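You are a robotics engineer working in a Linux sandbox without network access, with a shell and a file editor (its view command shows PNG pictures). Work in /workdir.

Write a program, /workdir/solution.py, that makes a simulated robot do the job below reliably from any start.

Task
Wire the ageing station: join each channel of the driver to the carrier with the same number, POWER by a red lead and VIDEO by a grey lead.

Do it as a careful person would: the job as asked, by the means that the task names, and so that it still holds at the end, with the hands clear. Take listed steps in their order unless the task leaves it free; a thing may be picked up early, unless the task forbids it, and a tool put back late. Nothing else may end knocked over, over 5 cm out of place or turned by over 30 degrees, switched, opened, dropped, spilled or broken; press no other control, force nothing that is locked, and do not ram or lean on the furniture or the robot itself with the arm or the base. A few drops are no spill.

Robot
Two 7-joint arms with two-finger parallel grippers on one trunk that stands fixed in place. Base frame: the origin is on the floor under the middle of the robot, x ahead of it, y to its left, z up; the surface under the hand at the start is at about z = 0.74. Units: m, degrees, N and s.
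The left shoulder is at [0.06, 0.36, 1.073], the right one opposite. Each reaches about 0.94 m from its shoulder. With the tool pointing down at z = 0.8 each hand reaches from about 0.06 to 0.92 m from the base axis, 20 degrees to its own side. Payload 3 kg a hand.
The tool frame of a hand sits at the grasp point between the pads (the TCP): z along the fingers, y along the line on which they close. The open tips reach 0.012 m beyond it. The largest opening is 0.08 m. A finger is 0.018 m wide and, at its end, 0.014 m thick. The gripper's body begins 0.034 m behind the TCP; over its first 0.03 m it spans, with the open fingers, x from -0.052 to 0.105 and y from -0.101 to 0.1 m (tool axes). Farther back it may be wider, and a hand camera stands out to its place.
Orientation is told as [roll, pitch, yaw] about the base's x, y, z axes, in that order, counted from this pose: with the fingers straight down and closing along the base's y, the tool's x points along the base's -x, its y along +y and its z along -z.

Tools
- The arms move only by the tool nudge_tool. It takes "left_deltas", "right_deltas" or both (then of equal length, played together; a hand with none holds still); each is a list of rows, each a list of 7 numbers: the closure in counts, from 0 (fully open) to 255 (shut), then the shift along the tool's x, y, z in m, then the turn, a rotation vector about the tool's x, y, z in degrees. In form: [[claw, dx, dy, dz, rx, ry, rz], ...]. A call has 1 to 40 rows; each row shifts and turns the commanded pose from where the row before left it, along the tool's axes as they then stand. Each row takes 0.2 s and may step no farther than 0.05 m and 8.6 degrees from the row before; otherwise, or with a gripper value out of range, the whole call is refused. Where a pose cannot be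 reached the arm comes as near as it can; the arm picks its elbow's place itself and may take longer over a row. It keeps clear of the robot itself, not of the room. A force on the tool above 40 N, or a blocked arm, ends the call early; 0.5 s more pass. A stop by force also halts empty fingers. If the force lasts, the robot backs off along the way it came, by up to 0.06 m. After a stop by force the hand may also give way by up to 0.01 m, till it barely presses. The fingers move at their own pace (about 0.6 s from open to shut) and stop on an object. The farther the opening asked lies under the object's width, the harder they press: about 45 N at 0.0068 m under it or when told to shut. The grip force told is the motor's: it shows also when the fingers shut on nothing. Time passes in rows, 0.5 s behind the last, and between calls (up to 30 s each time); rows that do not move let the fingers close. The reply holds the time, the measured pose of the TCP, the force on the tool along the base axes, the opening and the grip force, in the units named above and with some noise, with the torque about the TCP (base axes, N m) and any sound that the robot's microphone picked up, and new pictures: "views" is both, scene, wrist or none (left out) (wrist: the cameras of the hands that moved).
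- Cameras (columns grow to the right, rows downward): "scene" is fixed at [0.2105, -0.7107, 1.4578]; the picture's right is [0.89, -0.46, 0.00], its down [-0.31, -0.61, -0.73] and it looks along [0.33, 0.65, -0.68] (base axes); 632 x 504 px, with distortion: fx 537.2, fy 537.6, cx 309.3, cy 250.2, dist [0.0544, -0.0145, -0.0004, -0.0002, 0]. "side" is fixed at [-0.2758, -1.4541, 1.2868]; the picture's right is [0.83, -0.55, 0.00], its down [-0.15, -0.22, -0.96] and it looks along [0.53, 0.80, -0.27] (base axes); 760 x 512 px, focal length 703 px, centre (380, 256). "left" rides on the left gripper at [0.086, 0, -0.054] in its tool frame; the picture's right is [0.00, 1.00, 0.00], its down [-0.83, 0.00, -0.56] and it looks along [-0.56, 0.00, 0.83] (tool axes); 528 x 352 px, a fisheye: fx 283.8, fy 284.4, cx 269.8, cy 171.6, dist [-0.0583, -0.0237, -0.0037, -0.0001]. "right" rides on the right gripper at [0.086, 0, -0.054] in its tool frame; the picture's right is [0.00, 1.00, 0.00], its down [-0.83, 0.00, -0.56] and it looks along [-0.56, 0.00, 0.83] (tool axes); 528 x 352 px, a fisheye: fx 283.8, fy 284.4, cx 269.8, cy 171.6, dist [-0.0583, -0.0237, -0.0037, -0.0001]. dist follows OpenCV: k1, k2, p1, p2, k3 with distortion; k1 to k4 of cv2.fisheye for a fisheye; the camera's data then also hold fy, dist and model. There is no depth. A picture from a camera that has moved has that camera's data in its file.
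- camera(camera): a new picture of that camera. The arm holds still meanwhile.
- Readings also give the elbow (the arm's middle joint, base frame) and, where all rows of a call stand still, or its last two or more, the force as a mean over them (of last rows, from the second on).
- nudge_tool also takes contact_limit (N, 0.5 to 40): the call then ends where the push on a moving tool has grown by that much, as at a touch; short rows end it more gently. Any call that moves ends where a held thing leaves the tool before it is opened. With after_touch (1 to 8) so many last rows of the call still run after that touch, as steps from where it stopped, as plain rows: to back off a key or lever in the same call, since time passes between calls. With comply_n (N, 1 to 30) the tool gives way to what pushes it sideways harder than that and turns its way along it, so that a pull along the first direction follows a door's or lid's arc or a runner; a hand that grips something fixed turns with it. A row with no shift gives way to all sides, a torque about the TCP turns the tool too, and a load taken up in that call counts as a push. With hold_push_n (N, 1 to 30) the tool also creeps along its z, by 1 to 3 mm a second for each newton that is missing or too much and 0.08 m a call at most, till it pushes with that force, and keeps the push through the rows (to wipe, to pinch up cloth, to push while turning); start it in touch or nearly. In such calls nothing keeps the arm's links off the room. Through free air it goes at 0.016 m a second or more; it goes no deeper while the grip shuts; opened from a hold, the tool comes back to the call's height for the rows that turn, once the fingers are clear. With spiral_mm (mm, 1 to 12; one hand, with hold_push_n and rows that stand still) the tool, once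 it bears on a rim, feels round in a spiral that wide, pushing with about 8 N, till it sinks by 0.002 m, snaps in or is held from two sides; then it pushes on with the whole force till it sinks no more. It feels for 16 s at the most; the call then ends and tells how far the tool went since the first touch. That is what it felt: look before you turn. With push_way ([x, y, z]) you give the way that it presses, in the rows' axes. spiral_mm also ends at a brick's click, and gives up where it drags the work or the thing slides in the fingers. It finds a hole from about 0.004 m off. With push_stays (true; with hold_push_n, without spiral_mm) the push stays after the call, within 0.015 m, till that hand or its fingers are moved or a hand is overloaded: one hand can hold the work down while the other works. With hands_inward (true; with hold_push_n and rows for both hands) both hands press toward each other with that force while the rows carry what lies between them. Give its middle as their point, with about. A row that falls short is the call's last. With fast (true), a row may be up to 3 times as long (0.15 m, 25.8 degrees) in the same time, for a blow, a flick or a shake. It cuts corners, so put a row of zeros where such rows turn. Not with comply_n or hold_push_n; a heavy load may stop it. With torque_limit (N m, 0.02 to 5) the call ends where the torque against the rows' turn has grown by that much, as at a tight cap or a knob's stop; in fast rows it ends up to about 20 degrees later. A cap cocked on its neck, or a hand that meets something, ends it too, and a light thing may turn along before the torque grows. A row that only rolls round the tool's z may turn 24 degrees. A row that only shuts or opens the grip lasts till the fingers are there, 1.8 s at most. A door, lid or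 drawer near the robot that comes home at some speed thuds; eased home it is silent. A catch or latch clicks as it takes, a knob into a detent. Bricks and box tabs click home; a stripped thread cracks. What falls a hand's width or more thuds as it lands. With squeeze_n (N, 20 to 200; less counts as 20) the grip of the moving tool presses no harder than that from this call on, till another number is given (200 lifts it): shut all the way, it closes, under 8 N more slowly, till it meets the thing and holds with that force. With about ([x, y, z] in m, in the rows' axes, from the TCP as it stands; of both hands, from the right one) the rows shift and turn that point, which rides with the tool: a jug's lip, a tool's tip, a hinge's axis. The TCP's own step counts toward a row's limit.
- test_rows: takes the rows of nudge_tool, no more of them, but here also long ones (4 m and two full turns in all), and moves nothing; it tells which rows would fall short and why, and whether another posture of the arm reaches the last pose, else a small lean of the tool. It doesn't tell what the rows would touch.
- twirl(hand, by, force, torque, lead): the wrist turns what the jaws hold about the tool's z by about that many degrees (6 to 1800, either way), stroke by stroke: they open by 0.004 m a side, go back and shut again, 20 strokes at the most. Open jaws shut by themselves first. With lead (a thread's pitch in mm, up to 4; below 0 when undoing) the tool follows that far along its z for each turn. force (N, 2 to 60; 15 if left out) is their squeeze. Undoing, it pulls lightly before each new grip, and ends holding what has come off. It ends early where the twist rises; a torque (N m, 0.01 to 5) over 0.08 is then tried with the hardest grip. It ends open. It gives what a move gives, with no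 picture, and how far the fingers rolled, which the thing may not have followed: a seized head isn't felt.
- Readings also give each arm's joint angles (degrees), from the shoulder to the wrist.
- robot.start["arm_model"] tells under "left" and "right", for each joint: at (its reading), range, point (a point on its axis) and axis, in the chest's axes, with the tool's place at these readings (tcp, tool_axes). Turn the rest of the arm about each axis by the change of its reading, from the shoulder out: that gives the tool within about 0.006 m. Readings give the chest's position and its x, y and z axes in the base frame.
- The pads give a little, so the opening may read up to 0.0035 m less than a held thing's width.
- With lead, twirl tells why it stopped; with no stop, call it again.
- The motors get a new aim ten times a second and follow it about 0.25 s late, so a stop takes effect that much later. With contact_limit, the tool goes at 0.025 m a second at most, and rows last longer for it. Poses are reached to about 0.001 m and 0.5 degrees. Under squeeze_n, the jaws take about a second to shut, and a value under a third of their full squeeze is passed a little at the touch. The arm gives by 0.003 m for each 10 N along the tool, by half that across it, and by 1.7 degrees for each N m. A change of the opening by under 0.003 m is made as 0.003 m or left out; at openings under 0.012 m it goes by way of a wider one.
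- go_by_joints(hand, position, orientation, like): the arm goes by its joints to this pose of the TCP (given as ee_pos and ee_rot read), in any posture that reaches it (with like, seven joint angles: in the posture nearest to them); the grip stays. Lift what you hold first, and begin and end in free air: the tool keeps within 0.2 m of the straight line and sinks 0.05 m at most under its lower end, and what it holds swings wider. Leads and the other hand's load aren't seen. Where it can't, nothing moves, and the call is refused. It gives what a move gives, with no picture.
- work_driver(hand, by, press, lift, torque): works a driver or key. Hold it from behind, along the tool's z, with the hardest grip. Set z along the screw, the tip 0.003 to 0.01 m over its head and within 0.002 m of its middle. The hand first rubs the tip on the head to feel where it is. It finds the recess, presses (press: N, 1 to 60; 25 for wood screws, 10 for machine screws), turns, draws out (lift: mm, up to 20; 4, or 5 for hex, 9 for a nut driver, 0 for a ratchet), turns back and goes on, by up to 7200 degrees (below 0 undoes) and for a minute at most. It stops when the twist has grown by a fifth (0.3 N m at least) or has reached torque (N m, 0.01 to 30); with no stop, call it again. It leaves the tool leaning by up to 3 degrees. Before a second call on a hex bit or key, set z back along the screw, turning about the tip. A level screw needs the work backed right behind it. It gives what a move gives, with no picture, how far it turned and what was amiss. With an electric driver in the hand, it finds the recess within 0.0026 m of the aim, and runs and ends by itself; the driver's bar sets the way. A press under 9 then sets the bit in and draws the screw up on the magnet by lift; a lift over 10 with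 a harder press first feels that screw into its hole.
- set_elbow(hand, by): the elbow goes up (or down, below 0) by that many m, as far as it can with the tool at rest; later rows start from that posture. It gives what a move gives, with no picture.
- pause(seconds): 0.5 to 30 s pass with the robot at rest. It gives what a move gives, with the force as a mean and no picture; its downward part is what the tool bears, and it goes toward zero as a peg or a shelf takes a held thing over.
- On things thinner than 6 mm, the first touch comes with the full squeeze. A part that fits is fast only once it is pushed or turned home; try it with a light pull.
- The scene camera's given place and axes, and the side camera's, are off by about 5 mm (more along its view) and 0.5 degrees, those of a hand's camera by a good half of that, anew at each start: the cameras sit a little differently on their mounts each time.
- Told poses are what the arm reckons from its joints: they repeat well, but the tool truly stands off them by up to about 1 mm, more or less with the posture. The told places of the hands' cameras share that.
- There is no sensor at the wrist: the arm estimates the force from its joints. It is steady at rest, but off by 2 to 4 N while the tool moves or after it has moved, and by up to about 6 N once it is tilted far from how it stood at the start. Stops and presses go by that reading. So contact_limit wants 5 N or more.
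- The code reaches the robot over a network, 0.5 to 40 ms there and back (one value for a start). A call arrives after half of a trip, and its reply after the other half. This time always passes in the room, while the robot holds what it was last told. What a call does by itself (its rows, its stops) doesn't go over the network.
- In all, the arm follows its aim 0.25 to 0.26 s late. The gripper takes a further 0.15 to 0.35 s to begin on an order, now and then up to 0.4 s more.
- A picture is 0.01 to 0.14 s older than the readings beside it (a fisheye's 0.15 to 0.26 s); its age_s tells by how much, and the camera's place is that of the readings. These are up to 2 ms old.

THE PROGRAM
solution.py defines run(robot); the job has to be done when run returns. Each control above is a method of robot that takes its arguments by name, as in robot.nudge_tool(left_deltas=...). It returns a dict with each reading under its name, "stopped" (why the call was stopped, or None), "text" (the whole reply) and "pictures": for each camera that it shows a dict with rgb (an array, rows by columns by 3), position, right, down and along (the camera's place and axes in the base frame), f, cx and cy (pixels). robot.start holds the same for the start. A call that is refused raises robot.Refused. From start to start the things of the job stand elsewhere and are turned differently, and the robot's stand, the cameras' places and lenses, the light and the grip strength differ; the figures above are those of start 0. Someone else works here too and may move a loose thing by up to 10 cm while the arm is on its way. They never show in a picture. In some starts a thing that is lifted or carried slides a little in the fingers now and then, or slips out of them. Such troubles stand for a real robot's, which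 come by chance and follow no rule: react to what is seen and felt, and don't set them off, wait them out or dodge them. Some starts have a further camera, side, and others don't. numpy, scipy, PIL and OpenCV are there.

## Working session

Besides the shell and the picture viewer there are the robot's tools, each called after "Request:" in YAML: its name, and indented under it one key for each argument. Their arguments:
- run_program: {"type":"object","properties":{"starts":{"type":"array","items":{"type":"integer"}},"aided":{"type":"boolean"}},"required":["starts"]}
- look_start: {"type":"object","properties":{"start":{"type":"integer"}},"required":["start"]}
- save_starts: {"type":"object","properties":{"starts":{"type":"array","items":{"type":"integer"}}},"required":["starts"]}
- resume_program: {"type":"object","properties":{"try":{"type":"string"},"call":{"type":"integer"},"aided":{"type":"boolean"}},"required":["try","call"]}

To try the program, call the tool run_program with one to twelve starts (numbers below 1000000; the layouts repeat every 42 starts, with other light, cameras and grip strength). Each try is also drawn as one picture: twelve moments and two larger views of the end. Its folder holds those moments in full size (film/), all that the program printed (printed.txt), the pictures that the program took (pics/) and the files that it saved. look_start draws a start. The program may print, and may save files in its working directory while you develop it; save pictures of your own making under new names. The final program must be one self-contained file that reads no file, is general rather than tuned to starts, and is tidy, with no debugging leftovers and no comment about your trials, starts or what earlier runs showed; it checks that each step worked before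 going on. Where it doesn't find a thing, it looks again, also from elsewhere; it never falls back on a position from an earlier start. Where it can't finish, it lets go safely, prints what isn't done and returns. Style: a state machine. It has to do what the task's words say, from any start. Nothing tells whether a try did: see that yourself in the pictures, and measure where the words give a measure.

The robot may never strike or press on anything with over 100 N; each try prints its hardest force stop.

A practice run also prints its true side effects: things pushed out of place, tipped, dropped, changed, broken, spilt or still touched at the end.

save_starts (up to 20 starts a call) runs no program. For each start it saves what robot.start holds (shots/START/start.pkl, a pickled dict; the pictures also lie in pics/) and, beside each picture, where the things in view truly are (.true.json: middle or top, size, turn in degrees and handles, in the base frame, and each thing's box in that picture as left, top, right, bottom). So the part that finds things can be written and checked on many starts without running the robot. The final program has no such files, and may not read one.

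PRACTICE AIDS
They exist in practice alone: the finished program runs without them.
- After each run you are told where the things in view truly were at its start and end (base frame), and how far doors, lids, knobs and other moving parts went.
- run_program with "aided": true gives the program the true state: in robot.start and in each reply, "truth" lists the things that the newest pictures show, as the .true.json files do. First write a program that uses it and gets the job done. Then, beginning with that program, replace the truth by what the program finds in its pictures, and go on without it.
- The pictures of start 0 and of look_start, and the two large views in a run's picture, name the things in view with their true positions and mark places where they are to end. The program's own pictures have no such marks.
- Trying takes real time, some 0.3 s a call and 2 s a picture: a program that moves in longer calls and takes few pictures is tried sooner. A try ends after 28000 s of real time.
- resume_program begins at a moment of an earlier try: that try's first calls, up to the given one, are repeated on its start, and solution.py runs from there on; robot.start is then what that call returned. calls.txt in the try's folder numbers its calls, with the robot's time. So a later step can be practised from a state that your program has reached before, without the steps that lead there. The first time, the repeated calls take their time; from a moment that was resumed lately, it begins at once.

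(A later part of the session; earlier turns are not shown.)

```bash
cd /workdir; cat src/g_grasp.py
```

```text
# ---------------------------------------------------------------- planning a grasp

class Relief:
    """What stands in the way around a plug, as three maps of heights: the rigid things, the leads
    when they are pressed down, and the cords that hang in the air."""

    CELL = 0.002

    def __init__(self, views, target, others, seated):
        self.corner = np.array([-0.34, target.position[1] - 0.17])
        self.sweep_height = target.settled().top + 0.0025
        xs, ys = (start + self.CELL * np.arange(n) for start, n in zip(self.corner, (260, 170)))
        self.ground = grid(xs, ys, [0])
        self.rigid, self.low, self.raised = np.zeros((3, len(xs), len(ys)))
        self.anchored = {socket: trace_cord(views, Plug.seated_in(socket), beam=100)[0][0]
                         for socket in seated if abs(socket.y - target.position[1]) < 0.16}
        self.add_cords(views, target, others)
        self.add_cords_above(target)
        for low, high in BOXES:
            inside = np.all((self.ground + 0.003 > low) & (self.ground - 0.003 < high), -1)
            self.rigid[inside] = np.maximum(self.rigid[inside], high[2] + 0.001)
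        for plug in [*map(Plug.settled, others), *map(Plug.seated_in, seated)]:
            heights = self.rigid if plug.socket else self.low
            for centre, half in plug.parts:
                inside = self.under(plug, centre, half)
                heights[inside] = np.maximum(heights[inside], apply(plug.pose, centre)[2] + half[2])

    def add_cords(self, views, target, others):
        """Enter what the views show, but for the plug's own cord. A cord shows as an upright run of
        voxels, and lies at the middle of it."""
        levels = np.arange(-0.012, 0.067, 0.003)
        voxels = self.ground[:, :, None] + np.outer(levels, (0, 0, 1))
        solid = occupancy(views, voxels, [target, *others]) > 0.5
        upright = np.pad(np.ones((1, 1, 3, 1)), ((1, 1), (1, 1), (0, 0), (1, 1)))
        own = ndimage.zoom(target.cord[0][0], (4, 1), order=1)
        for row, column, run, colour in ndimage.find_objects(ndimage.label(solid, upright)[0]):
            place = self.ground[row.start, column.start] + (0, 0, levels[run].mean())
            is_own = (COLOURS[colour.start] == target.colour
                      and np.linalg.norm((own - place) * (1, 1, 0.4), axis=1).min() < 0.004)
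            if levels[run][-1] > 0.001 and not is_own:
                self.low[row, column] = 2 * CORD_RADIUS
                if place[2] > 0.007:
                    self.raised[row, column] = np.maximum(self.raised[row, column], place[2])

    def add_cords_above(self, target):
        """A cord above the plug hardly stands out from it, so there it is followed from its socket."""
        traced = np.zeros_like(self.raised)
        for path in self.anchored.values():
            cells = self.cells(path)[:, ::-1].tolist()
            for start, end, height in zip(cells, cells[1:], path[1:, 2]):
                cv2.line(traced, start, end, height * (height > 0.007), 2)
        for part in target.parts:
            inside = self.under(target, *part)
            self.low[inside], self.raised[inside] = 0, traced[inside]

    def under(self, plug, centre, half):
        local = apply(np.linalg.inv(plug.pose), self.ground + (0, 0, plug.position[2]))
        return np.all(abs(local - centre)[..., :2] < half[:2] + 0.001, -1)

    def cells(self, points):
        return np.rint((points[..., :2] - self.corner) / self.CELL).astype(int)

    def read(self, layer, points):
        rows, columns = np.moveaxis(np.clip(self.cells(points), 0, np.subtract(layer.shape, 1)), -1, 0)
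        return layer[rows, columns]

    def blocked(self, points):
        """Whether any of the points lies in something rigid."""
        return np.any(self.read(self.rigid, points) > points[..., 2], -1)

    def clutter(self, points):
        """A cost of about 1 for each point that lies well inside a lead."""
        return ramp(self.read(self.low, points) - points[..., 2], -0.0005, 0.0035).sum(-1)

    def overhead(self, points):
        """How many of the points have a cord hanging above them."""
        return (self.read(self.raised, points) > 0).sum(-1)

    def crowding(self, spots, heading):
        """The cost of a plug lying at each of these spots, to be gripped there later."""
        def around(length, width, z):
            area = grid(span(-length, length, 0.003), span(-width, width, 0.003), [z])
            return spots[:, None] * (1, 1, 0) + apply(pose(yaw=heading), area.reshape(-1, 3))

        near_edge = (spots[:, 0] < -0.24) | (abs(spots[:, 1]) > max(CARRIER_Y) + 0.09)
        return (0.3 * self.clutter(around(0.015, 0.027, 0.0045))
                + 0.25 * self.overhead(around(0.015, 0.015, 0))
                + 0.05 * self.overhead(around(0.024, 0.027, 0))
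                + 10 * self.blocked(around(0.027, 0.039, 0.03)) + 20 * near_edge)


@functools.lru_cache(maxsize=None)
def underside(opening, width):
    """Points under the gripper, and on the way of its fingertips as they close on this width."""
    tips = grid(span(-FINGER_HALF_WIDTH, FINGER_HALF_WIDTH, 0.003),
                span(width / 2 + 0.003, opening / 2 + FINGER_THICKNESS, 0.002), [FINGER_REACH])
    rest = [grid(span(low[0], high[0], 0.008), span(low[1], high[1], 0.006), [high[2]])
            for low, high in [*gripper_boxes(opening)[2:], CAMERA_BOX]]
    return np.vstack([points.reshape(-1, 3) for points in (tips, tips * (1, -1, 1), *rest)])


@dataclass
class Grasp:
    tool: np.ndarray
    entry: np.ndarray
    opening: float
    leeway: float
    brushes: bool
    cost: float

    @property
    def pinches(self):
        return self.opening > 0.005


def options(**choices):
    """All combinations of the choices, each a {value: cost}, from the cheapest on."""
    combinations = itertools.product(*(choice.items() for choice in choices.values()))
    priced = [(sum(cost for _, cost in chosen), [value for value, _ in chosen]) for chosen in combinations]
    return sorted(priced, key=lambda option: option[0])


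def both_ways(costs):
    return {sign * value: cost for value, cost in costs.items() for sign in (1, -1)}


PLUG_GRASPS = options(lift={0.002: 0, 0.0035: 0.3, 0.005: 0.8, 0.0065: 2},
                      along={-0.002: 0, -0.006: 0.6, 0.0: 0.4, -0.009: 2},
                      aside=both_ways({0: 0, 0.0025: 0.6}), gap={0.005: 0, 0.0025: 0.5},
                      yaw=both_ways({0: 0, 8: 0.8, 16: 2.2}),
                      pitch={0: 0, -7: 0.5, -14: 1.1, -21: 2, 8: 1},
                      roll=both_ways({0: 0, 3: 0.8, 6: 2}))
CORD_GRASPS = options(lift={0.0005: 0, 0.002: 1.2}, along={0: 0},
                      aside=both_ways({0: 0, 0.002: 0.5}), gap={0.006: 0, 0.004: 0.7},
                      yaw=both_ways({0: 0, 20: 0.8, 40: 2}), pitch={0: 0, -8: 0.8, -15: 1.5}, roll={0: 0})
PRESSES = options(lift={0: 0}, along={0: 0}, aside={0: 0}, gap={0.002: 0},
                  yaw={0: 0}, pitch={0: 0, -8: 1, -15: 2}, roll={0: 0})
TOP_PLACES = options(along=both_ways({0: 5, 0.009: 6.5}), aside=both_ways({0: 0, 0.008: 1.5}),
                     yaw=both_ways({0: 0, 25: 0.3, 50: 0.6, 75: 1}))
SWEEPS = np.arange(-0.045, 0.046, 0.003)
STRIP = grid(span(-0.012, 0.012, 0.002), span(-0.08, 0.08, 0.002), [FINGER_REACH]).reshape(-1, 3)
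STRIP_POINTS_PER_CORD = 30


def plan_entry(relief, tool, opening, side):
    """Where to come down so that no hanging cord gets between the fingers, where it would catch on
    the pads, and the cost of that. From there the hand goes sideways, pushing such cords away."""
    inner, outer = opening / 2, opening / 2 + FINGER_THICKNESS + 0.002

    def meeting(offsets):
        return np.interp(offsets, [inner + 0.002, inner + 0.009, outer - 0.003, outer], [18, 2.5, 2, 0])

    heights = relief.read(relief.raised, apply(tool, STRIP))
    offsets, high = STRIP[heights > 0, 1], heights[heights > 0] > relief.sweep_height + 0.002
    at_entry = offsets - SWEEPS[:, None]
    pushed = np.maximum(outer - np.sign(at_entry) * offsets, 0)
    sweeping = meeting(abs(at_entry)) + 2.5 * (pushed / 0.026) ** 2
    cords = np.where(high, sweeping, meeting(abs(offsets) + 0.005))
    points = apply(tool, underside(opening, opening))
    rise = max(relief.sweep_height - points[:, 2].min(), 0.004)
    shifts = SWEEPS[:, None] * tool[:3, 1] * (1, 1, 0) + (0, 0, rise)
    costs = cords.sum(1) / STRIP_POINTS_PER_CORD + 20 * abs(SWEEPS) + 0.7 * (shifts[:, 1] * side < -0.001)
    blocked = relief.blocked(points + shifts[:, None]) | (relief.clutter(points + shifts[:, None]) > 1)
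    middle = len(SWEEPS) // 2
    for outward in (np.s_[middle:], np.s_[middle::-1]):
        costs[outward][np.logical_or.accumulate(blocked[outward])] = np.inf
    return shifted(tool, shifts[costs.argmin()]), costs.min()


def plan_grasp(relief, place, half, grasps, reachable, limit, side=0):
    """The cheapest of these grasps of a thing with this pose and these half sizes, or None. It
    prefers to come in from the given side."""
    bottom = pose(place[:3, 3] - (0, 0, half[2]), angles(place)[0])
    best = None
    for cost, (lift, along, aside, gap, yaw, pitch, roll) in grasps:
        if cost >= limit:
            break
        if abs(aside) > gap - 0.002:
            continue
        slant = np.radians(abs(yaw))
        opening = round(2 * (half[1] / np.cos(slant) + FINGER_HALF_WIDTH * np.tan(slant) + gap), 3)
        tool = bottom @ tool_pose((along, aside, lift), yaw, pitch, roll) @ pose((0, 0, -FINGER_REACH))
        points = apply(tool, underside(opening, 2 * half[1]))
        cost += relief.clutter(points)
        if cost >= limit or relief.blocked(points + (0, 0, 0.0005)) or not reachable(tool):
            continue
        entry, entry_cost = plan_entry(relief, tool, opening, side)
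        if cost + entry_cost < limit:
            limit = cost + entry_cost
            best = Grasp(tool, entry, opening, max(half[2] + 0.001 - lift, 0.0015), entry_cost > 0.5, limit)
    return best


def as_held(tool, plug):
    """The plug's pose in the tool frame. The pads centre it and square it, but in roll only partly."""
    local = np.linalg.inv(tool @ FINGERS_DOWN) @ plug.pose
    pitch, roll = np.degrees(np.arctan2((-local[2, 0], local[2, 1]), (local[0, 0], local[1, 1])))
    return FINGERS_DOWN @ pose(local[:3, 3] * (1, 0, 1), pitch=pitch, roll=0.6 * roll)


def plan_plug_grasp(relief, hand, plug, socket, limit):
    """A grasp with which the hand can also bring the plug home. A plug that faces away from the boxes
    may be gripped with the hand the other way round instead, to be turned."""
    def reachable(tool):
        home = Plug.seated_in(socket).pose @ np.linalg.inv(as_held(tool, plug))
        tips = apply(home, grid([-FINGER_HALF_WIDTH, FINGER_HALF_WIDTH], [0], [0, FINGER_REACH]))
        return (hand.reaches(tool) and hand.reaches(home) and tips[..., 0].max() < -0.003
                and -30 < angles(home @ FINGERS_DOWN)[1] < 15)

    side, half = np.sign(socket.y - plug.position[1]), BODY_HALF[plug.colour]
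    grasp = plan_grasp(relief, plug.pose, half, PLUG_GRASPS, reachable, limit, side)
    if grasp or abs(plug.heading) < 100:
        return grasp
    return plan_grasp(relief, plug.pose @ pose(yaw=180), half, PLUG_GRASPS, hand.reaches, limit)


def is_covered(relief, plug):
    """Whether a cord crosses the front of the plug."""
    front = grid(span(0, 0.026, 0.002), span(-0.012, 0.012, 0.002), [0])
    return relief.overhead(apply(plug.pose, front.reshape(-1, 3))) > 4


# ---------------------------------------------------------------- planning to move a plug

def nearness(place, points, far, near):
    return ramp(np.linalg.norm(np.reshape(points, (-1, 3))[:, :2] - place[:2], axis=1), far, near)


def cord_places(relief, plug, anchor):
    """Where to pinch the plug's own cord: low, apart from the wired cords and not far from the plug."""
    wired = [cord for socket, cord in relief.anchored.items() if socket != anchor]
    path = plug.cord[0][0]
    for index in range(1, len(path) - 1, 2):
        way, (x, y, z) = path[index - 1] - path[index + 1], path[index]
        crossed = nearness(path[index], wired, 0.013, 0.006).max(initial=0)
        cost = 0.2 * index + 500 * max(z - 0.01, 0) + 18 * crossed
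        heading = (np.degrees(np.arctan2(way[1], way[0])) + 90) % 180 - 90
        if z < 0.016:
            yield cost, pose((x, y, CORD_RADIUS), heading), np.full(3, CORD_RADIUS), CORD_GRASPS


def top_places(plug):
    """Where to set the closed fingers on top of the plug."""
    for cost, (along, aside, yaw) in TOP_PLACES:
        top = apply(plug.settled().pose, (along, aside, BODY_HALF[plug.colour][2]))
        yield cost, pose(top, yaw), np.zeros(3), PRESSES


def plan_hold(relief, hand, places, tried):
    """The cheapest grasp at any of these places, or None. Places that were tried cost more."""
    best = None
    for extra, place, half, grasps in places:
        extra += 6 * nearness(place[:3, 3], tried, 0.025, 0.01).sum()
        grasp = plan_grasp(relief, place, half, grasps, hand.reaches, (best.cost if best else 35) - extra)
        if grasp:
            best = replace(grasp, cost=grasp.cost + extra)
    return best


def plan_shift(relief, plug, grasp, socket, anchor):
    """The cheapest shift of the hand, and its cost. It brings the plug to a freer place, not far from
    its socket and not facing away from the boxes. The cord's other end may be anchored in a socket."""
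    grip = grasp.tool[:3, 3]
    if grasp.pinches:
        tether = (grip - plug.position) * (1, 1, 0)
        back, widest = np.degrees(np.arctan2(tether[1], tether[0])), 75
    else:
        tether, back, widest = np.zeros(3), plug.heading + 180, 135
    lengths, turns = grid([0.03, 0.045, 0.06, 0.08], span(-widest, widest, 15)).reshape(-1, 2).T
    shifts = lengths[:, None] * [pose(yaw=back + turn)[:3, 0] for turn in turns]
    towed = tether + shifts
    trailing = np.linalg.norm(tether) / np.linalg.norm(towed, axis=1, keepdims=True)
    spots = plug.position + towed * (1 - trailing)
    headings = np.degrees(np.arctan2(-towed[:, 1], -towed[:, 0])) if grasp.pinches else plug.heading
    tracks = (apply(shifted(grasp.tool, (0, 0, 0.004)), underside(0.004, 0.004))
              + shifts[:, None, None] * span(0.2, 1, 0.2)[:, None, None])
    costs = (relief.crowding(spots, plug.heading) + 0.02 * relief.overhead(tracks).sum(1)
             + 20 * relief.blocked(tracks).any(1) + 50 * lengths + 0.02 * abs(turns)
             + 100 * np.maximum(abs(spots[:, 1] - socket.y) - 0.15, 0) + 8 * ramp(abs(headings), 85, 165))
    if anchor:
        used = CORD_STEP * np.linalg.norm(plug.cord[0][0] - grip, axis=1).argmin()
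        needed = np.linalg.norm(grip + shifts - (SEATED_X - BOOT_END, anchor.y, SOCKET_HEIGHT), axis=1)
        costs += 2000 * np.maximum(used + needed + 0.015 - CORD_LENGTH, 0)
    return shifts[costs.argmin()], costs.min()


def plan_pull(relief, hand, plug, socket, anchor, tried):
    """A grasp of the cord or a press on the plug, whichever frees it better, and the shift after it."""
    grasps = [plan_hold(relief, hand, places, tried)
              for places in (cord_places(relief, plug, anchor), top_places(plug))]
    plans = [(grasp, *plan_shift(relief, plug, grasp, socket, anchor)) for grasp in grasps if grasp]
    return min(plans, key=lambda plan: plan[0].cost + plan[2], default=(None, None))[:2]


def plan_turn(relief, hand, plug):
    """The tool's pose that lays the held plug on a free spot nearby, facing the boxes as far as the
    wrist allows."""
    x, y, z = hand.aim[:3, 3]
    yaw, pitch, _ = angles(hand.aim @ FINGERS_DOWN)
    spots = grid(span(-0.18, -0.075, 0.015), y + span(-0.06, 0.06, 0.015), [z + 0.002]).reshape(-1, 3)
    for turn in -plug.heading * np.array([0.9, 0.7, 0.5, 0.3]):
        costs = relief.crowding(spots, plug.heading + turn) + 40 * np.linalg.norm(spots - (x, y, z), axis=1)
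        for spot in spots[costs.argsort()]:
            goal = tool_pose(spot, yaw + turn, pitch)
            if hand.reaches(goal) and not relief.blocked(apply(goal, underside(0.024, 0.012))):
                return goal
    return hand.aim


# ---------------------------------------------------------------- planning the order

def loop_of(link):
    """Where the cord will hang, about, once this link is wired."""
    half_span = abs(link.y - link.mate.y) / 2
    depth = np.sqrt((CORD_LENGTH / 2.15) ** 2 - half_span ** 2)
    across = np.linspace(-1, 1, 61)
    return np.column_stack([SEATED_X - BOOT_END - depth * (1 - across ** 2),
                            (link.y + link.mate.y) / 2 + half_span * across])


def burial(x, y, link):
    """The cost of this link's cord and plugs being in the way of a loose plug at this place."""
    distance = np.linalg.norm(loop_of(link) - (x, y), axis=1).min()
    beside = min(abs(y - socket.y) for socket in (link, link.mate))
    return 10 * ramp(distance, 0.04, 0.008) ** 2 + 3 * ramp(x, -0.07, -0.05) * ramp(beside, 0.055, 0.04)


def pick_places(lead, plug, socket):
    """Where the lead's plugs will be picked up if this one goes first: it drags the other along."""
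    x, y, _ = lead[lead[0] is plug].position
    return plug.position[:2], (min(x, -0.02), np.clip(y, socket.y - 0.26, socket.y + 0.26))


def resting(plug, lead):
    """The cost of moving this lead while the plug's cord lies on top of it, close to the plug."""
    gaps = plug.cord[0][0][:, None] - np.vstack([end.cord[0][0] for end in lead])
    on_top = np.any((np.linalg.norm(gaps[..., :2], axis=-1) < 0.004) & (gaps[..., 2] > 0.002), axis=1)
    return 6 * np.max(on_top * ramp(np.arange(len(on_top)) * CORD_STEP, 0.1, 0.04))


def handiness(hand, plug, socket):
    """The hand's spare reach for this move. A plug that it can't bring home it can still draw nearer."""
    at_plug, at_socket = (hand.spare_reach(tool_pose(place))
                          for place in (plug.position, (0, socket.y, SOCKET_HEIGHT)))
    return min(at_plug, max(at_socket, -0.08))


def first_move(lead, link, hands):
    """The cost of wiring the link with this lead, the plug to begin with and its socket. The left
    plug goes to the left socket, so that the cord isn't twisted. The first move must not drag the
    other plug far, nor hang the cord above it."""
    leftward = sum(plug.pose[:3, 1] for plug in lead) + (0, 0.5, 0)
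    plugs = sorted(lead, key=lambda plug: plug.position @ leftward)
    moves = list(zip(plugs, sorted((link, link.mate), key=lambda socket: socket.y)))
    spare = [max(handiness(hand, *move) for hand in hands) for move in moves]
    stretch = np.interp(spare, [-0.08, -0.06, -0.015], [50, 5, 0]).sum()
    ways = []
    for side, (plug, socket), (partner, mate) in ((1, *moves), (-1, *moves[::-1])):
        first = np.linalg.norm(plug.position[:2] - (-0.04, socket.y))
        second = np.linalg.norm(partner.position[:2] - (-0.04, mate.y))
        crossing = ramp(side * (socket.y - partner.position[1]), -0.07, -0.01) ** 2
        swinging = ramp(first, 0.12, 0.25) * ramp(partner.position[0], -0.12, -0.07)
        cost = (first / 0.25) ** 5 + 5 * (first ** 2 + second ** 2) + 10 * crossing + 2 * swinging
        ways.append((cost + stretch, plug, socket))
    return min(ways, key=lambda way: way[0])


def squeeze(link, wired):
    """The cost of working next to seated plugs, mostly of working between two."""
    return (0, 0.2, 3)[sum(abs(other.y - link.y) < 0.035 for other in wired)]


def plan_order(leads, wired, hands):
    """For each lead and link that could come next, the cost of finishing the job that way."""
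    move = {(lead, link): first_move(lead, link, hands)
            for lead in leads for link in LINKS if link.colour == lead[0].colour}
    places = {(lead, link): pick_places(lead, *move[lead, link][1:]) for lead, link in move}
    buried = {(lead, link, other): sum(burial(*place, other) for place in places[lead, link])
              for lead, link in move for other in LINKS}
    dragged = {(upper, lower): sum(resting(plug, lower) for plug in upper)
               for upper, lower in itertools.permutations(leads, 2)}

    def outlook(leads, wired):
        return {(lead, link): move[lead, link][0] + squeeze(link, wired)
                + sum(dragged[other, lead] for other in leads - {lead})
                + sum(buried[lead, link, other] for other in wired) + rest(leads - {lead}, wired | {link})
                for lead, link in move if lead in leads and link not in wired}

    @functools.lru_cache(maxsize=None)
    def rest(leads, wired):
        return min(outlook(leads, wired).values(), default=0)

    return outlook(frozenset(leads), frozenset(wired))
```

```bash
cd /workdir; cat src/h_job.py
```

```text
# ---------------------------------------------------------------- the job

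# Views of the sockets: y, tilt of the line of sight, lead of the camera's axis, yaw and roll.
SOCKET_VIEWS = ((0.30, 54, 4, 0, 0), (0.25, 50, -11, 0, 0), (0.19, 52, 2, -25, 0), (0.19, 52, 2, 25, 0),
                (0.12, 50, 4, 0, 18), (0.12, 50, 4, 0, -18), (0.05, 54, 4, 0, 0), (-0.03, 54, 4, 0, 0))
CARRY_HEIGHT, CLEAR_HEIGHT = 0.062, 0.18
FIRM_PUSH, HARDEST_PUSH = 18, 33
GOOD_GRASP = 6.0
ROUNDS_PER_PLUG, ROUNDS_IN_ALL = 36, 160


class Wiring:
    """The state machine. Each state is a method that does one step and returns the next state."""

    def __init__(self, robot):
        self.robot = robot
        self.hands = [Hand(robot, "left"), Hand(robot, "right")]
        self.hand = self.hands[0]
        pictures = robot.start["pictures"]
        self.views = [View(pictures[hand.name], hand) for hand in self.hands if hand.name in pictures]
        self.lookouts = [0.7, 0.8, 0.6]
        # What is known: loose plugs, filled sockets, and by how much the plugs in some stand out.
        self.loose, self.seated, self.proud = [], set(), {}
        self.partner_places = {}
        self.surveyed, self.overviewed = None, False
        # The step in hand; `held` is the plug's pose in the tool frame.
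        self.plug = self.socket = self.relief = self.grasp = self.shift = self.held = None
        self.idle_force, self.in_hole, self.rolls = None, False, []
        # What has been attempted.
        self.rounds = self.all_rounds = self.misses = 0
        self.pulls, self.presses = [], collections.Counter()
        self.giving_up = False

    def run(self):
        state = self.locate
        while state:
            try:
                state = state()
            except (self.robot.Refused, ValueError) as error:
                print(f"The step {state.__name__} failed: {error}")
                state = self.report if self.giving_up else self.give_up

    def use(self, hand):
        for other in self.hands:
            if other is not hand:
                other.park()
        self.hand = hand
        hand.unwind()

    def each_hand(self):
        for hand in sorted(self.hands, key=lambda hand: hand is not self.hand):
            self.use(hand)
            yield hand

    # ------------------------------------------------------------ finding the boxes

    def locate(self):
        rig, score = locate_rig(self.views) if self.views else (None, 0)
        if score < 0.3:
            return self.search
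        for hand in self.hands:
            hand.frame = hand.frame @ rig
        return self.calibrate

    def search(self):
        """Look for the boxes again, from other places."""
        if not self.lookouts:
            print("The driver and the carriers were not found.")
            return self.finish
        x, self.views = self.lookouts.pop(0), []
        for hand in self.hands:
            hand.forget_rig()
        for hand in self.each_hand():
            self.views += [hand.look_at(np.array([x, hand.side * y, BOX_HEIGHT]), 0.36, 25, 5)
                           for y in (0.1, 0.3)]
        self.views = [view for view in self.views if view]
        return self.locate

    def calibrate(self):
        for hand in self.each_hand():
            views = [hand.look_at(np.array([0, hand.side * y, SOCKET_HEIGHT]), 0.14, *how)
                     for y, *how in SOCKET_VIEWS]
            if calibrate(hand, [view for view in views if view]) < 20:
                return self.search
        return self.overview

    # ------------------------------------------------------------ looking at the leads

    def look_down(self, y):
        return self.hand.look_at(np.array([-0.125, y, 0]), 0.29, 1, 13)

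    def look_across(self, y):
        return self.hand.look_at(np.array([-0.1, y, 0]), 0.3, 42, 3)

    def overview(self):
        """Look at the whole bench, each hand at its own side, and check every socket."""
        views = []
        for hand in self.each_hand():
            views += [self.look_down(hand.side * y) for y in (0.06, 0.22, 0.38)]
            views += [self.look_across(hand.side * y) for y in (0.32, 0.12)]
        self.views = [view for view in views if view]
        gaps = {socket: gap_at(self.views, socket) for socket in SOCKETS}
        self.seated = {socket for socket in SOCKETS if gaps[socket] is not None}
        self.proud = {socket: gaps[socket] for socket in self.seated if gaps[socket] > 0.0033}
        self.loose = track_plugs(self.views, -0.5, 0.5, self.loose, self.seated)
        self.surveyed, self.overviewed = None, True
        return self.choose

    def survey(self):
        """Look at the chosen plug and its surroundings from three sides."""
        y = self.plug.position[1]
        side = 1 if self.hand.aim[1, 3] > y else -1
        views = [self.look_down(y + 0.13 * side), self.look_across(y), self.look_down(y - 0.13 * side)]
        self.views = [view for view in views if view]
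        self.loose = track_plugs(self.views, y - 0.2, y + 0.2, self.loose, self.seated)
        self.surveyed = y
        return self.choose

    def is_surveyed(self, plug):
        return self.surveyed is not None and abs(plug.position[1] - self.surveyed) < 0.06

    # ------------------------------------------------------------ choosing

    def leads(self):
        """The pairs of plugs that share a cord; a seated plug comes first in its pair."""
        @functools.lru_cache(maxsize=None)
        def cost(first, second):
            if second.socket:
                return np.inf
            if first.socket:
                last_seen = self.partner_places.get(first.socket, first.position)
                apart = np.linalg.norm(second.position - last_seen)
            else:
                apart = max(np.linalg.norm(second.position - first.position) - 0.05, 0)
            return min(join_cost(first.cord, second.cord), 14) + min(apart / 0.02, 10)

        ends = [Plug.seated_in(socket) for socket in self.seated if socket.mate not in self.seated]
        for plug in ends:
            plug.cord = trace_cord(self.views, plug)
        return [pair for colour in COLOURS
                for pair in pair_up([plug for plug in ends + self.loose if plug.colour == colour], cost)[1]]

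    def next_move(self):
        """The plug and the socket that come next, or None. A lead that is begun is finished first."""
        leads = self.leads()
        for first, second in leads:
            if first.socket:
                return second, first.socket.mate
        wired = [link for link in LINKS if {link, link.mate} & self.seated]
        outlook = plan_order(leads, wired, self.hands)
        if not outlook:
            return None
        moves = {job: first_move(*job, self.hands)[1:] for job in outlook}
        lead, link = min(outlook, key=lambda job: outlook[job] - 3 * self.is_surveyed(moves[job][0]))
        plug, socket = moves[lead, link]
        self.partner_places[socket] = lead[lead[0] is plug].position
        return plug, socket

    def choose(self):
        self.rounds, self.all_rounds = self.rounds + 1, self.all_rounds + 1
        if self.giving_up or self.rounds > ROUNDS_PER_PLUG or self.all_rounds > ROUNDS_IN_ALL:
            return self.finish
        for self.socket in self.proud:
            if self.presses[self.socket] < 3:
                return self.press_home
        complete = len(self.seated) == len(SOCKETS)
        if not self.overviewed and (complete or len(self.loose) + len(self.seated) < len(SOCKETS)):
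            return self.overview
        if complete:
            return self.finish
        move = self.next_move()
        if not move:
            return self.scan
        self.plug, self.socket = move
        spare = {hand: handiness(hand, *move) for hand in self.hands}
        self.use(max(spare, key=lambda hand: spare[hand] + 0.03 * (hand is self.hand and spare[hand] > 0)))
        return self.approach if self.is_surveyed(self.plug) else self.survey

    def scan(self):
        """A plug is missing: survey the bench stretch by stretch, and look at it all in between."""
        stretch = self.rounds % 7
        if stretch == 6:
            return self.overview
        y = -0.375 + 0.15 * stretch + 0.02 * (self.rounds // 7 - 2)
        self.use(self.hands[int(y < 0)])
        self.plug = Plug(RED, pose((0, y, 0)))
        return self.survey

    # ------------------------------------------------------------ picking up

    def plan(self):
        """Plan a grasp of the plug. The more often it has been pulled about, the worse one will do,
        but not if such grasps have just failed."""
        others = [plug for plug in self.loose if not plug.is_among([self.plug])]
        self.relief = Relief(self.views, self.plug, others, self.seated)
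        limit = (GOOD_GRASP + 3 * len(self.pulls)) * (1 - self.misses / 2)
        self.grasp = plan_plug_grasp(self.relief, self.hand, self.plug.settled(), self.socket, limit)
        return self.grasp

    def hover(self):
        return self.hand.fly(shifted(self.grasp.entry, (0, 0, 0.05)), opening=self.grasp.opening)

    def approach(self):
        """Go above the plug, and see from there whether it still lies as it did."""
        self.surveyed = None
        if self.plan():
            self.hover()
            view = self.hand.look()
        else:
            view = self.hand.look_at(self.plug.position, 0.17, 30, 12) or self.hand.look()
        if shares([view], self.plug)[1] > 0.35:
            return self.choose
        self.views.append(view)
        self.loose.remove(self.plug)
        self.plug = fit_plug(self.views, self.plug, neighbours(self.plug, self.loose))
        self.plug.cord = trace_cord(self.views, self.plug)
        self.loose.append(self.plug)
        return self.pick if self.plan() else self.pull_free

    def come_in(self):
        """Go down to just above the thing to be gripped, by way of the grasp's entry."""
        hand, entry = self.hand, self.grasp.entry
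        if not hand.travel(shifted(entry, (0, 0, 0.05)), opening=self.grasp.opening):
            return False
        hand.move(shifted(entry, (0, 0, 0.035)))
        hand.trim()
        return hand.move(entry, at_height(self.grasp.tool, entry[2, 3]), step=0.005, contact_limit=10)

    def stay_above(self):
        """A cord that is pushed aside may take the plug along: look, and go after it."""
        grasp = self.grasp
        for _ in range(4):
            plug = follow_plug(self.hand.look(), self.plug)
            if not plug:
                return False
            along, across, _ = abs(apply(np.linalg.inv(self.plug.pose), plug.position))
            if along < 0.004 and across < 0.002 and separation(plug.pose, self.plug.pose)[1] < 6:
                return True
            self.plug.pose, grasp.tool = plug.pose, plug.pose @ np.linalg.inv(self.plug.pose) @ grasp.tool
            if self.relief.blocked(apply(grasp.tool, underside(grasp.opening, grasp.opening))):
                return False
            if not self.hand.move(at_height(grasp.tool, grasp.entry[2, 3]), step=0.004, contact_limit=10):
                return False
        return False

    def take(self, narrowest, widest):
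        """Go down and close the fingers. Tells whether they hold something of such a width."""
        hand, tool = self.hand, self.grasp.tool
        hand.trim()
        hand.move(tool, step=0.003, contact_limit=8)
        if hand.pose[2, 3] > tool[2, 3] + self.grasp.leeway:
            return False
        hand.move(rest=2, opening=0)
        return narrowest < hand.opening < widest

    def pick(self):
        _, width, height = 2 * BODY_HALF[self.plug.colour]
        self.misses += 1
        in_place = self.come_in() and (not self.grasp.brushes or self.stay_above())
        if not (in_place and self.take(height - 0.0022, width + 0.0003)):
            return self.let_go
        if self.hand.opening < width - 0.0022 or self.hand.pose[:3, 0] @ self.plug.pose[:3, 0] > 0:
            return self.turn_round
        self.held, self.rolls = as_held(self.hand.pose, self.plug.settled()), [0, 4, -4]
        return self.carry

    def way_up(self, height):
        """The waypoints that lift the gripped plug, first drawing it out from under a cord."""
        way = [shifted(self.hand.aim, (0, 0, 0.003))]
        if is_covered(self.relief, self.plug):
            way.append(shifted(way[0], (0, 0, 0.005) - 0.025 * self.plug.pose[:3, 0] * (1, 1, 0)))
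        return [*way, at_height(way[-1], height)]

    def turn_round(self):
        """Lay a plug that is on its side, or that faces away from the boxes, down again facing them."""
        hand = self.hand
        goal, height = plan_turn(self.relief, hand, self.plug), CARRY_HEIGHT + FINGER_REACH
        hand.move(*self.way_up(height), at_height(goal, height), step=0.01, turn=4, contact_limit=14)
        hand.move(at_height(hand.aim, goal[2, 3]), step=0.005, contact_limit=8)
        self.misses = 0
        return self.let_go

    def pull_free(self):
        """Bring a plug that can't be gripped where it lies to a freer place."""
        anchor = self.socket.mate if self.socket.mate in self.seated else None
        tried = self.pulls[-4:]
        self.grasp, self.shift = plan_pull(self.relief, self.hand, self.plug, self.socket, anchor, tried)
        self.misses = 0
        self.pulls.append(self.grasp.tool[:3, 3] if self.grasp else self.plug.position)
        if self.grasp and self.hover() and self.come_in():
            return self.tow if self.grasp.pinches else self.slide
        return self.rise

    def tow(self):
        """Draw the plug along by its cord."""
        if self.take(0.001, 0.008):
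            raised = shifted(self.hand.aim, (0, 0, 0.004))
            goal = shifted(raised, self.shift)
            self.hand.move(raised, goal, shifted(goal, (0, 0, -0.002)), step=0.005, contact_limit=10)
        return self.let_go

    def slide(self):
        """Press lightly on the plug and slide it over the bench. It lags behind the fingers, so
        they take a new hold for each short stroke."""
        hand, start = self.hand, self.hand.aim
        strokes = round(np.linalg.norm(self.shift) / 0.015)
        stroke = self.shift / strokes
        for count in range(strokes):
            above = shifted(start, 0.6 * count * stroke)
            if not hand.move(at_height(hand.pose, start[2, 3]), above, step=0.004, contact_limit=12):
                break
            hand.move(rest=5, hold_push_n=5)
            hand.trim()
            hand.move(shifted(hand.aim, stroke), step=0.002, hold_push_n=5, contact_limit=15)
            hand.trim()
        return self.rise

    def let_go(self):
        if not self.hand.is_shut:
            return self.rise
        self.hand.move(rest=2, opening=max(self.hand.opening + 0.007, 0.014))
        return self.spread if self.hand.aim[2, 3] < 0.03 else self.rise

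    def spread(self):
        """A cord or a plug can stay wedged between the pads: just above the bench, open them as wide
        as there is room."""
        hand = self.hand
        hand.move(shifted(hand.aim, (0, 0, 0.012)), step=0.005, contact_limit=10)
        for opening in (0.05, 0.04, 0.03):
            if not self.relief.blocked(apply(hand.pose, underside(opening, 0.02))):
                hand.move(rest=2, opening=opening)
                break
        return self.rise

    def rise(self):
        """Go up until no cord can still hang on a finger. If one does, slip out from under it."""
        hand = self.hand
        for turn in (0, 50, -50, 0):
            start, idle = hand.aim, hand.force
            if hand.move(at_height(start, max(start[2, 3], CLEAR_HEIGHT)), step=0.01, contact_limit=11):
                break
            pull = (hand.force - idle) * (1, 1, 0)
            slack = at_height(hand.pose, max(hand.pose[2, 3] - 0.04, 0.08))
            slack = shifted(slack, 0.03 * pull / (np.linalg.norm(pull) + 1))
            hand.move(slack, step=0.01, contact_limit=11)
            hand.move(tool_pose(hand.aim[:3, 3], turn), opening=FULL_OPENING, contact_limit=11)
        return self.choose

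    # ------------------------------------------------------------ plugging in

    def tool_for(self, x, z=None):
        """The tool's pose that holds the plug square to its socket, this far from home."""
        place = self.hand.socket_position(self.socket) + (SEATED_X + x, 0, 0)
        return (pose(place) if z is None else at_height(pose(place), z)) @ np.linalg.inv(self.held)

    def holds_plug(self):
        return self.hand.opening > 2 * BODY_HALF[self.plug.colour][1] - 0.003

    @property
    def depth(self):
        """How far the held plug still is from home, below 0."""
        return (self.hand.pose @ self.held)[0, 3] - self.hand.socket_position(self.socket)[0] - SEATED_X

    @property
    def rim(self):
        """The depth at which the plug's tip reaches the front of the box."""
        return -2 * TIP_HALF[self.socket.colour][0]

    @property
    def thrust(self):
        return (self.idle_force - self.hand.force)[0]

    def step_in(self):
        return self.hand.move(shifted(self.hand.aim, (0.002, 0, 0)))

    def carry(self):
        ahead = self.tool_for(-0.04, CARRY_HEIGHT)
        way = self.way_up(ahead[2, 3])
        drawn_back = shifted(way[-1], (min(ahead[0, 3] - way[-1][0, 3], 0), 0, 0))
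        way += [drawn_back, ahead, self.tool_for(-0.03)]
        arrived = self.hand.move(*way, step=0.01, turn=4, contact_limit=min(10 + 1.5 * self.rounds, 22))
        if not self.holds_plug():
            return self.let_go
        return self.line_up if arrived else self.put_down

    def line_up(self):
        for gap in (0.01, 0.006, 0.0035):
            self.hand.trim()
            self.hand.move(self.tool_for(self.rim - gap), step=0.004, contact_limit=12)
        self.idle_force, self.in_hole = self.hand.force, False
        return self.push if self.holds_plug() else self.let_go

    def push(self):
        """Push in small steps until the plug snaps home. A tip that has missed the hole doesn't
        advance as the force grows."""
        touch = np.inf
        for _ in range(25):
            self.step_in()
            if self.hand.snapped:
                return self.bed_in
            if self.thrust > 4:
                touch = min(touch, self.depth)
            stuck = self.thrust > 11 and self.depth < min(touch + 0.00065, self.rim + 0.004)
            if stuck and not self.in_hole:
                return self.feel
            if self.thrust > HARDEST_PUSH or self.depth > 0.008 or not self.holds_plug():
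                break
        return self.withdraw

    def feel(self):
        """The tip bears on the front of the box: feel round for the hole."""
        hand = self.hand
        hand.relax()
        on_rim = self.depth
        hand.move(rest=2, hold_push_n=12, spiral_mm=6, push_way=self.held[:3, 0].tolist())
        hand.trim()
        self.in_hole = self.depth > on_rim + 0.0017
        if hand.snapped:
            return self.bed_in
        return self.push if self.in_hole else self.withdraw

    def bed_in(self):
        """The plug has snapped in: push on until it bears firmly."""
        for _ in range(5):
            self.step_in()
            if self.thrust > FIRM_PUSH:
                break
        self.seated.add(self.socket)
        self.loose.remove(self.plug)
        self.rounds, self.misses, self.pulls, self.overviewed = 0, 0, [], False
        return self.release

    def release(self):
        """Open the fingers no wider than the plugs on both sides allow."""
        hand = self.hand
        hand.relax()
        beside = [np.sign(other.y - self.socket.y) for other in self.seated
                  if 0 < abs(other.y - self.socket.y) < 0.035]
        hand.move(rest=2, opening=hand.opening + (0.009, 0.006, 0.0042)[len(beside)])
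        hand.move(shifted(hand.aim, (0, -0.001 * sum(beside), 0)))
        return self.rise

    def withdraw(self):
        """Draw back a plug that hasn't snapped in. It may sit askew in the fingers, so try it with
        another roll. If it stays behind, the next overview will tell."""
        self.overviewed = False
        self.hand.relax()
        self.hand.move(shifted(self.hand.aim, (-0.03 - self.depth, 0, 0)), step=0.004)
        if not self.holds_plug():
            return self.let_go
        if not self.rolls:
            return self.put_down
        self.held = self.held @ pose(roll=self.rolls.pop(0) - angles(FINGERS_DOWN @ self.held)[2])
        return self.line_up

    def put_down(self):
        """Lay the plug back where it was."""
        hand = self.hand
        tool = shifted(self.grasp.tool, (0, 0, 0.001))
        height = max(hand.aim[2, 3], tool[2, 3] + CARRY_HEIGHT * (hand.aim[2, 3] > 0.035))
        hand.move(at_height(hand.aim, height), at_height(tool, height), step=0.01, turn=4, contact_limit=14)
        hand.move(at_height(hand.aim, tool[2, 3]), step=0.005, contact_limit=8)
        return self.let_go

    def press_home(self):
        """Put the fingers astride the cord behind a plug that stands out, and push on its shoulders."""
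        self.use(self.hands[int(self.socket.y < 0)])
        hand, gap = self.hand, self.proud.pop(self.socket)
        self.presses[self.socket] += 1
        self.overviewed = False
        for pitch in (0, -7, -14, -21):
            astride = tool_pose((-0.023, 0, -0.004), pitch=pitch) @ pose((0, 0, -FINGER_REACH))
            self.held = np.linalg.inv(astride)
            if hand.spare_reach(self.tool_for(0)) > 0:
                break
        behind = self.tool_for(-gap - 0.006)
        width = 2 * BODY_HALF[self.socket.colour][1]
        hand.fly(shifted(behind, (0, 0, 0.03)), opening=0.016)
        hand.trim()
        if hand.move(behind, step=0.004, contact_limit=8):
            hand.move(rest=2, opening=width - 0.0045)
            self.idle_force, firm = hand.force, FIRM_PUSH + 8 * self.presses[self.socket]
            for _ in range(20):
                if not self.step_in() or self.thrust > firm or self.depth > 0.004:
                    break
            hand.move(behind, step=0.004)
            hand.move(rest=2, opening=0.016)
        return self.rise

    # ------------------------------------------------------------ ending

    def give_up(self):
        self.giving_up = True
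        return self.put_down if self.hand.is_shut and self.grasp else self.rise

    def finish(self):
        for hand in self.hands:
            hand.park()
        return self.report

    def report(self):
        for socket in SOCKETS:
            if socket not in self.seated:
                print(f"Not done: there is no plug in {socket}.")
            elif socket in self.proud:
                print(f"Not done: the plug in {socket} is not quite home.")
        print(f"{len(self.seated) - len(self.proud)} of {len(SOCKETS)} plugs are home.")


def run(robot):
    Wiring(robot).run()
```

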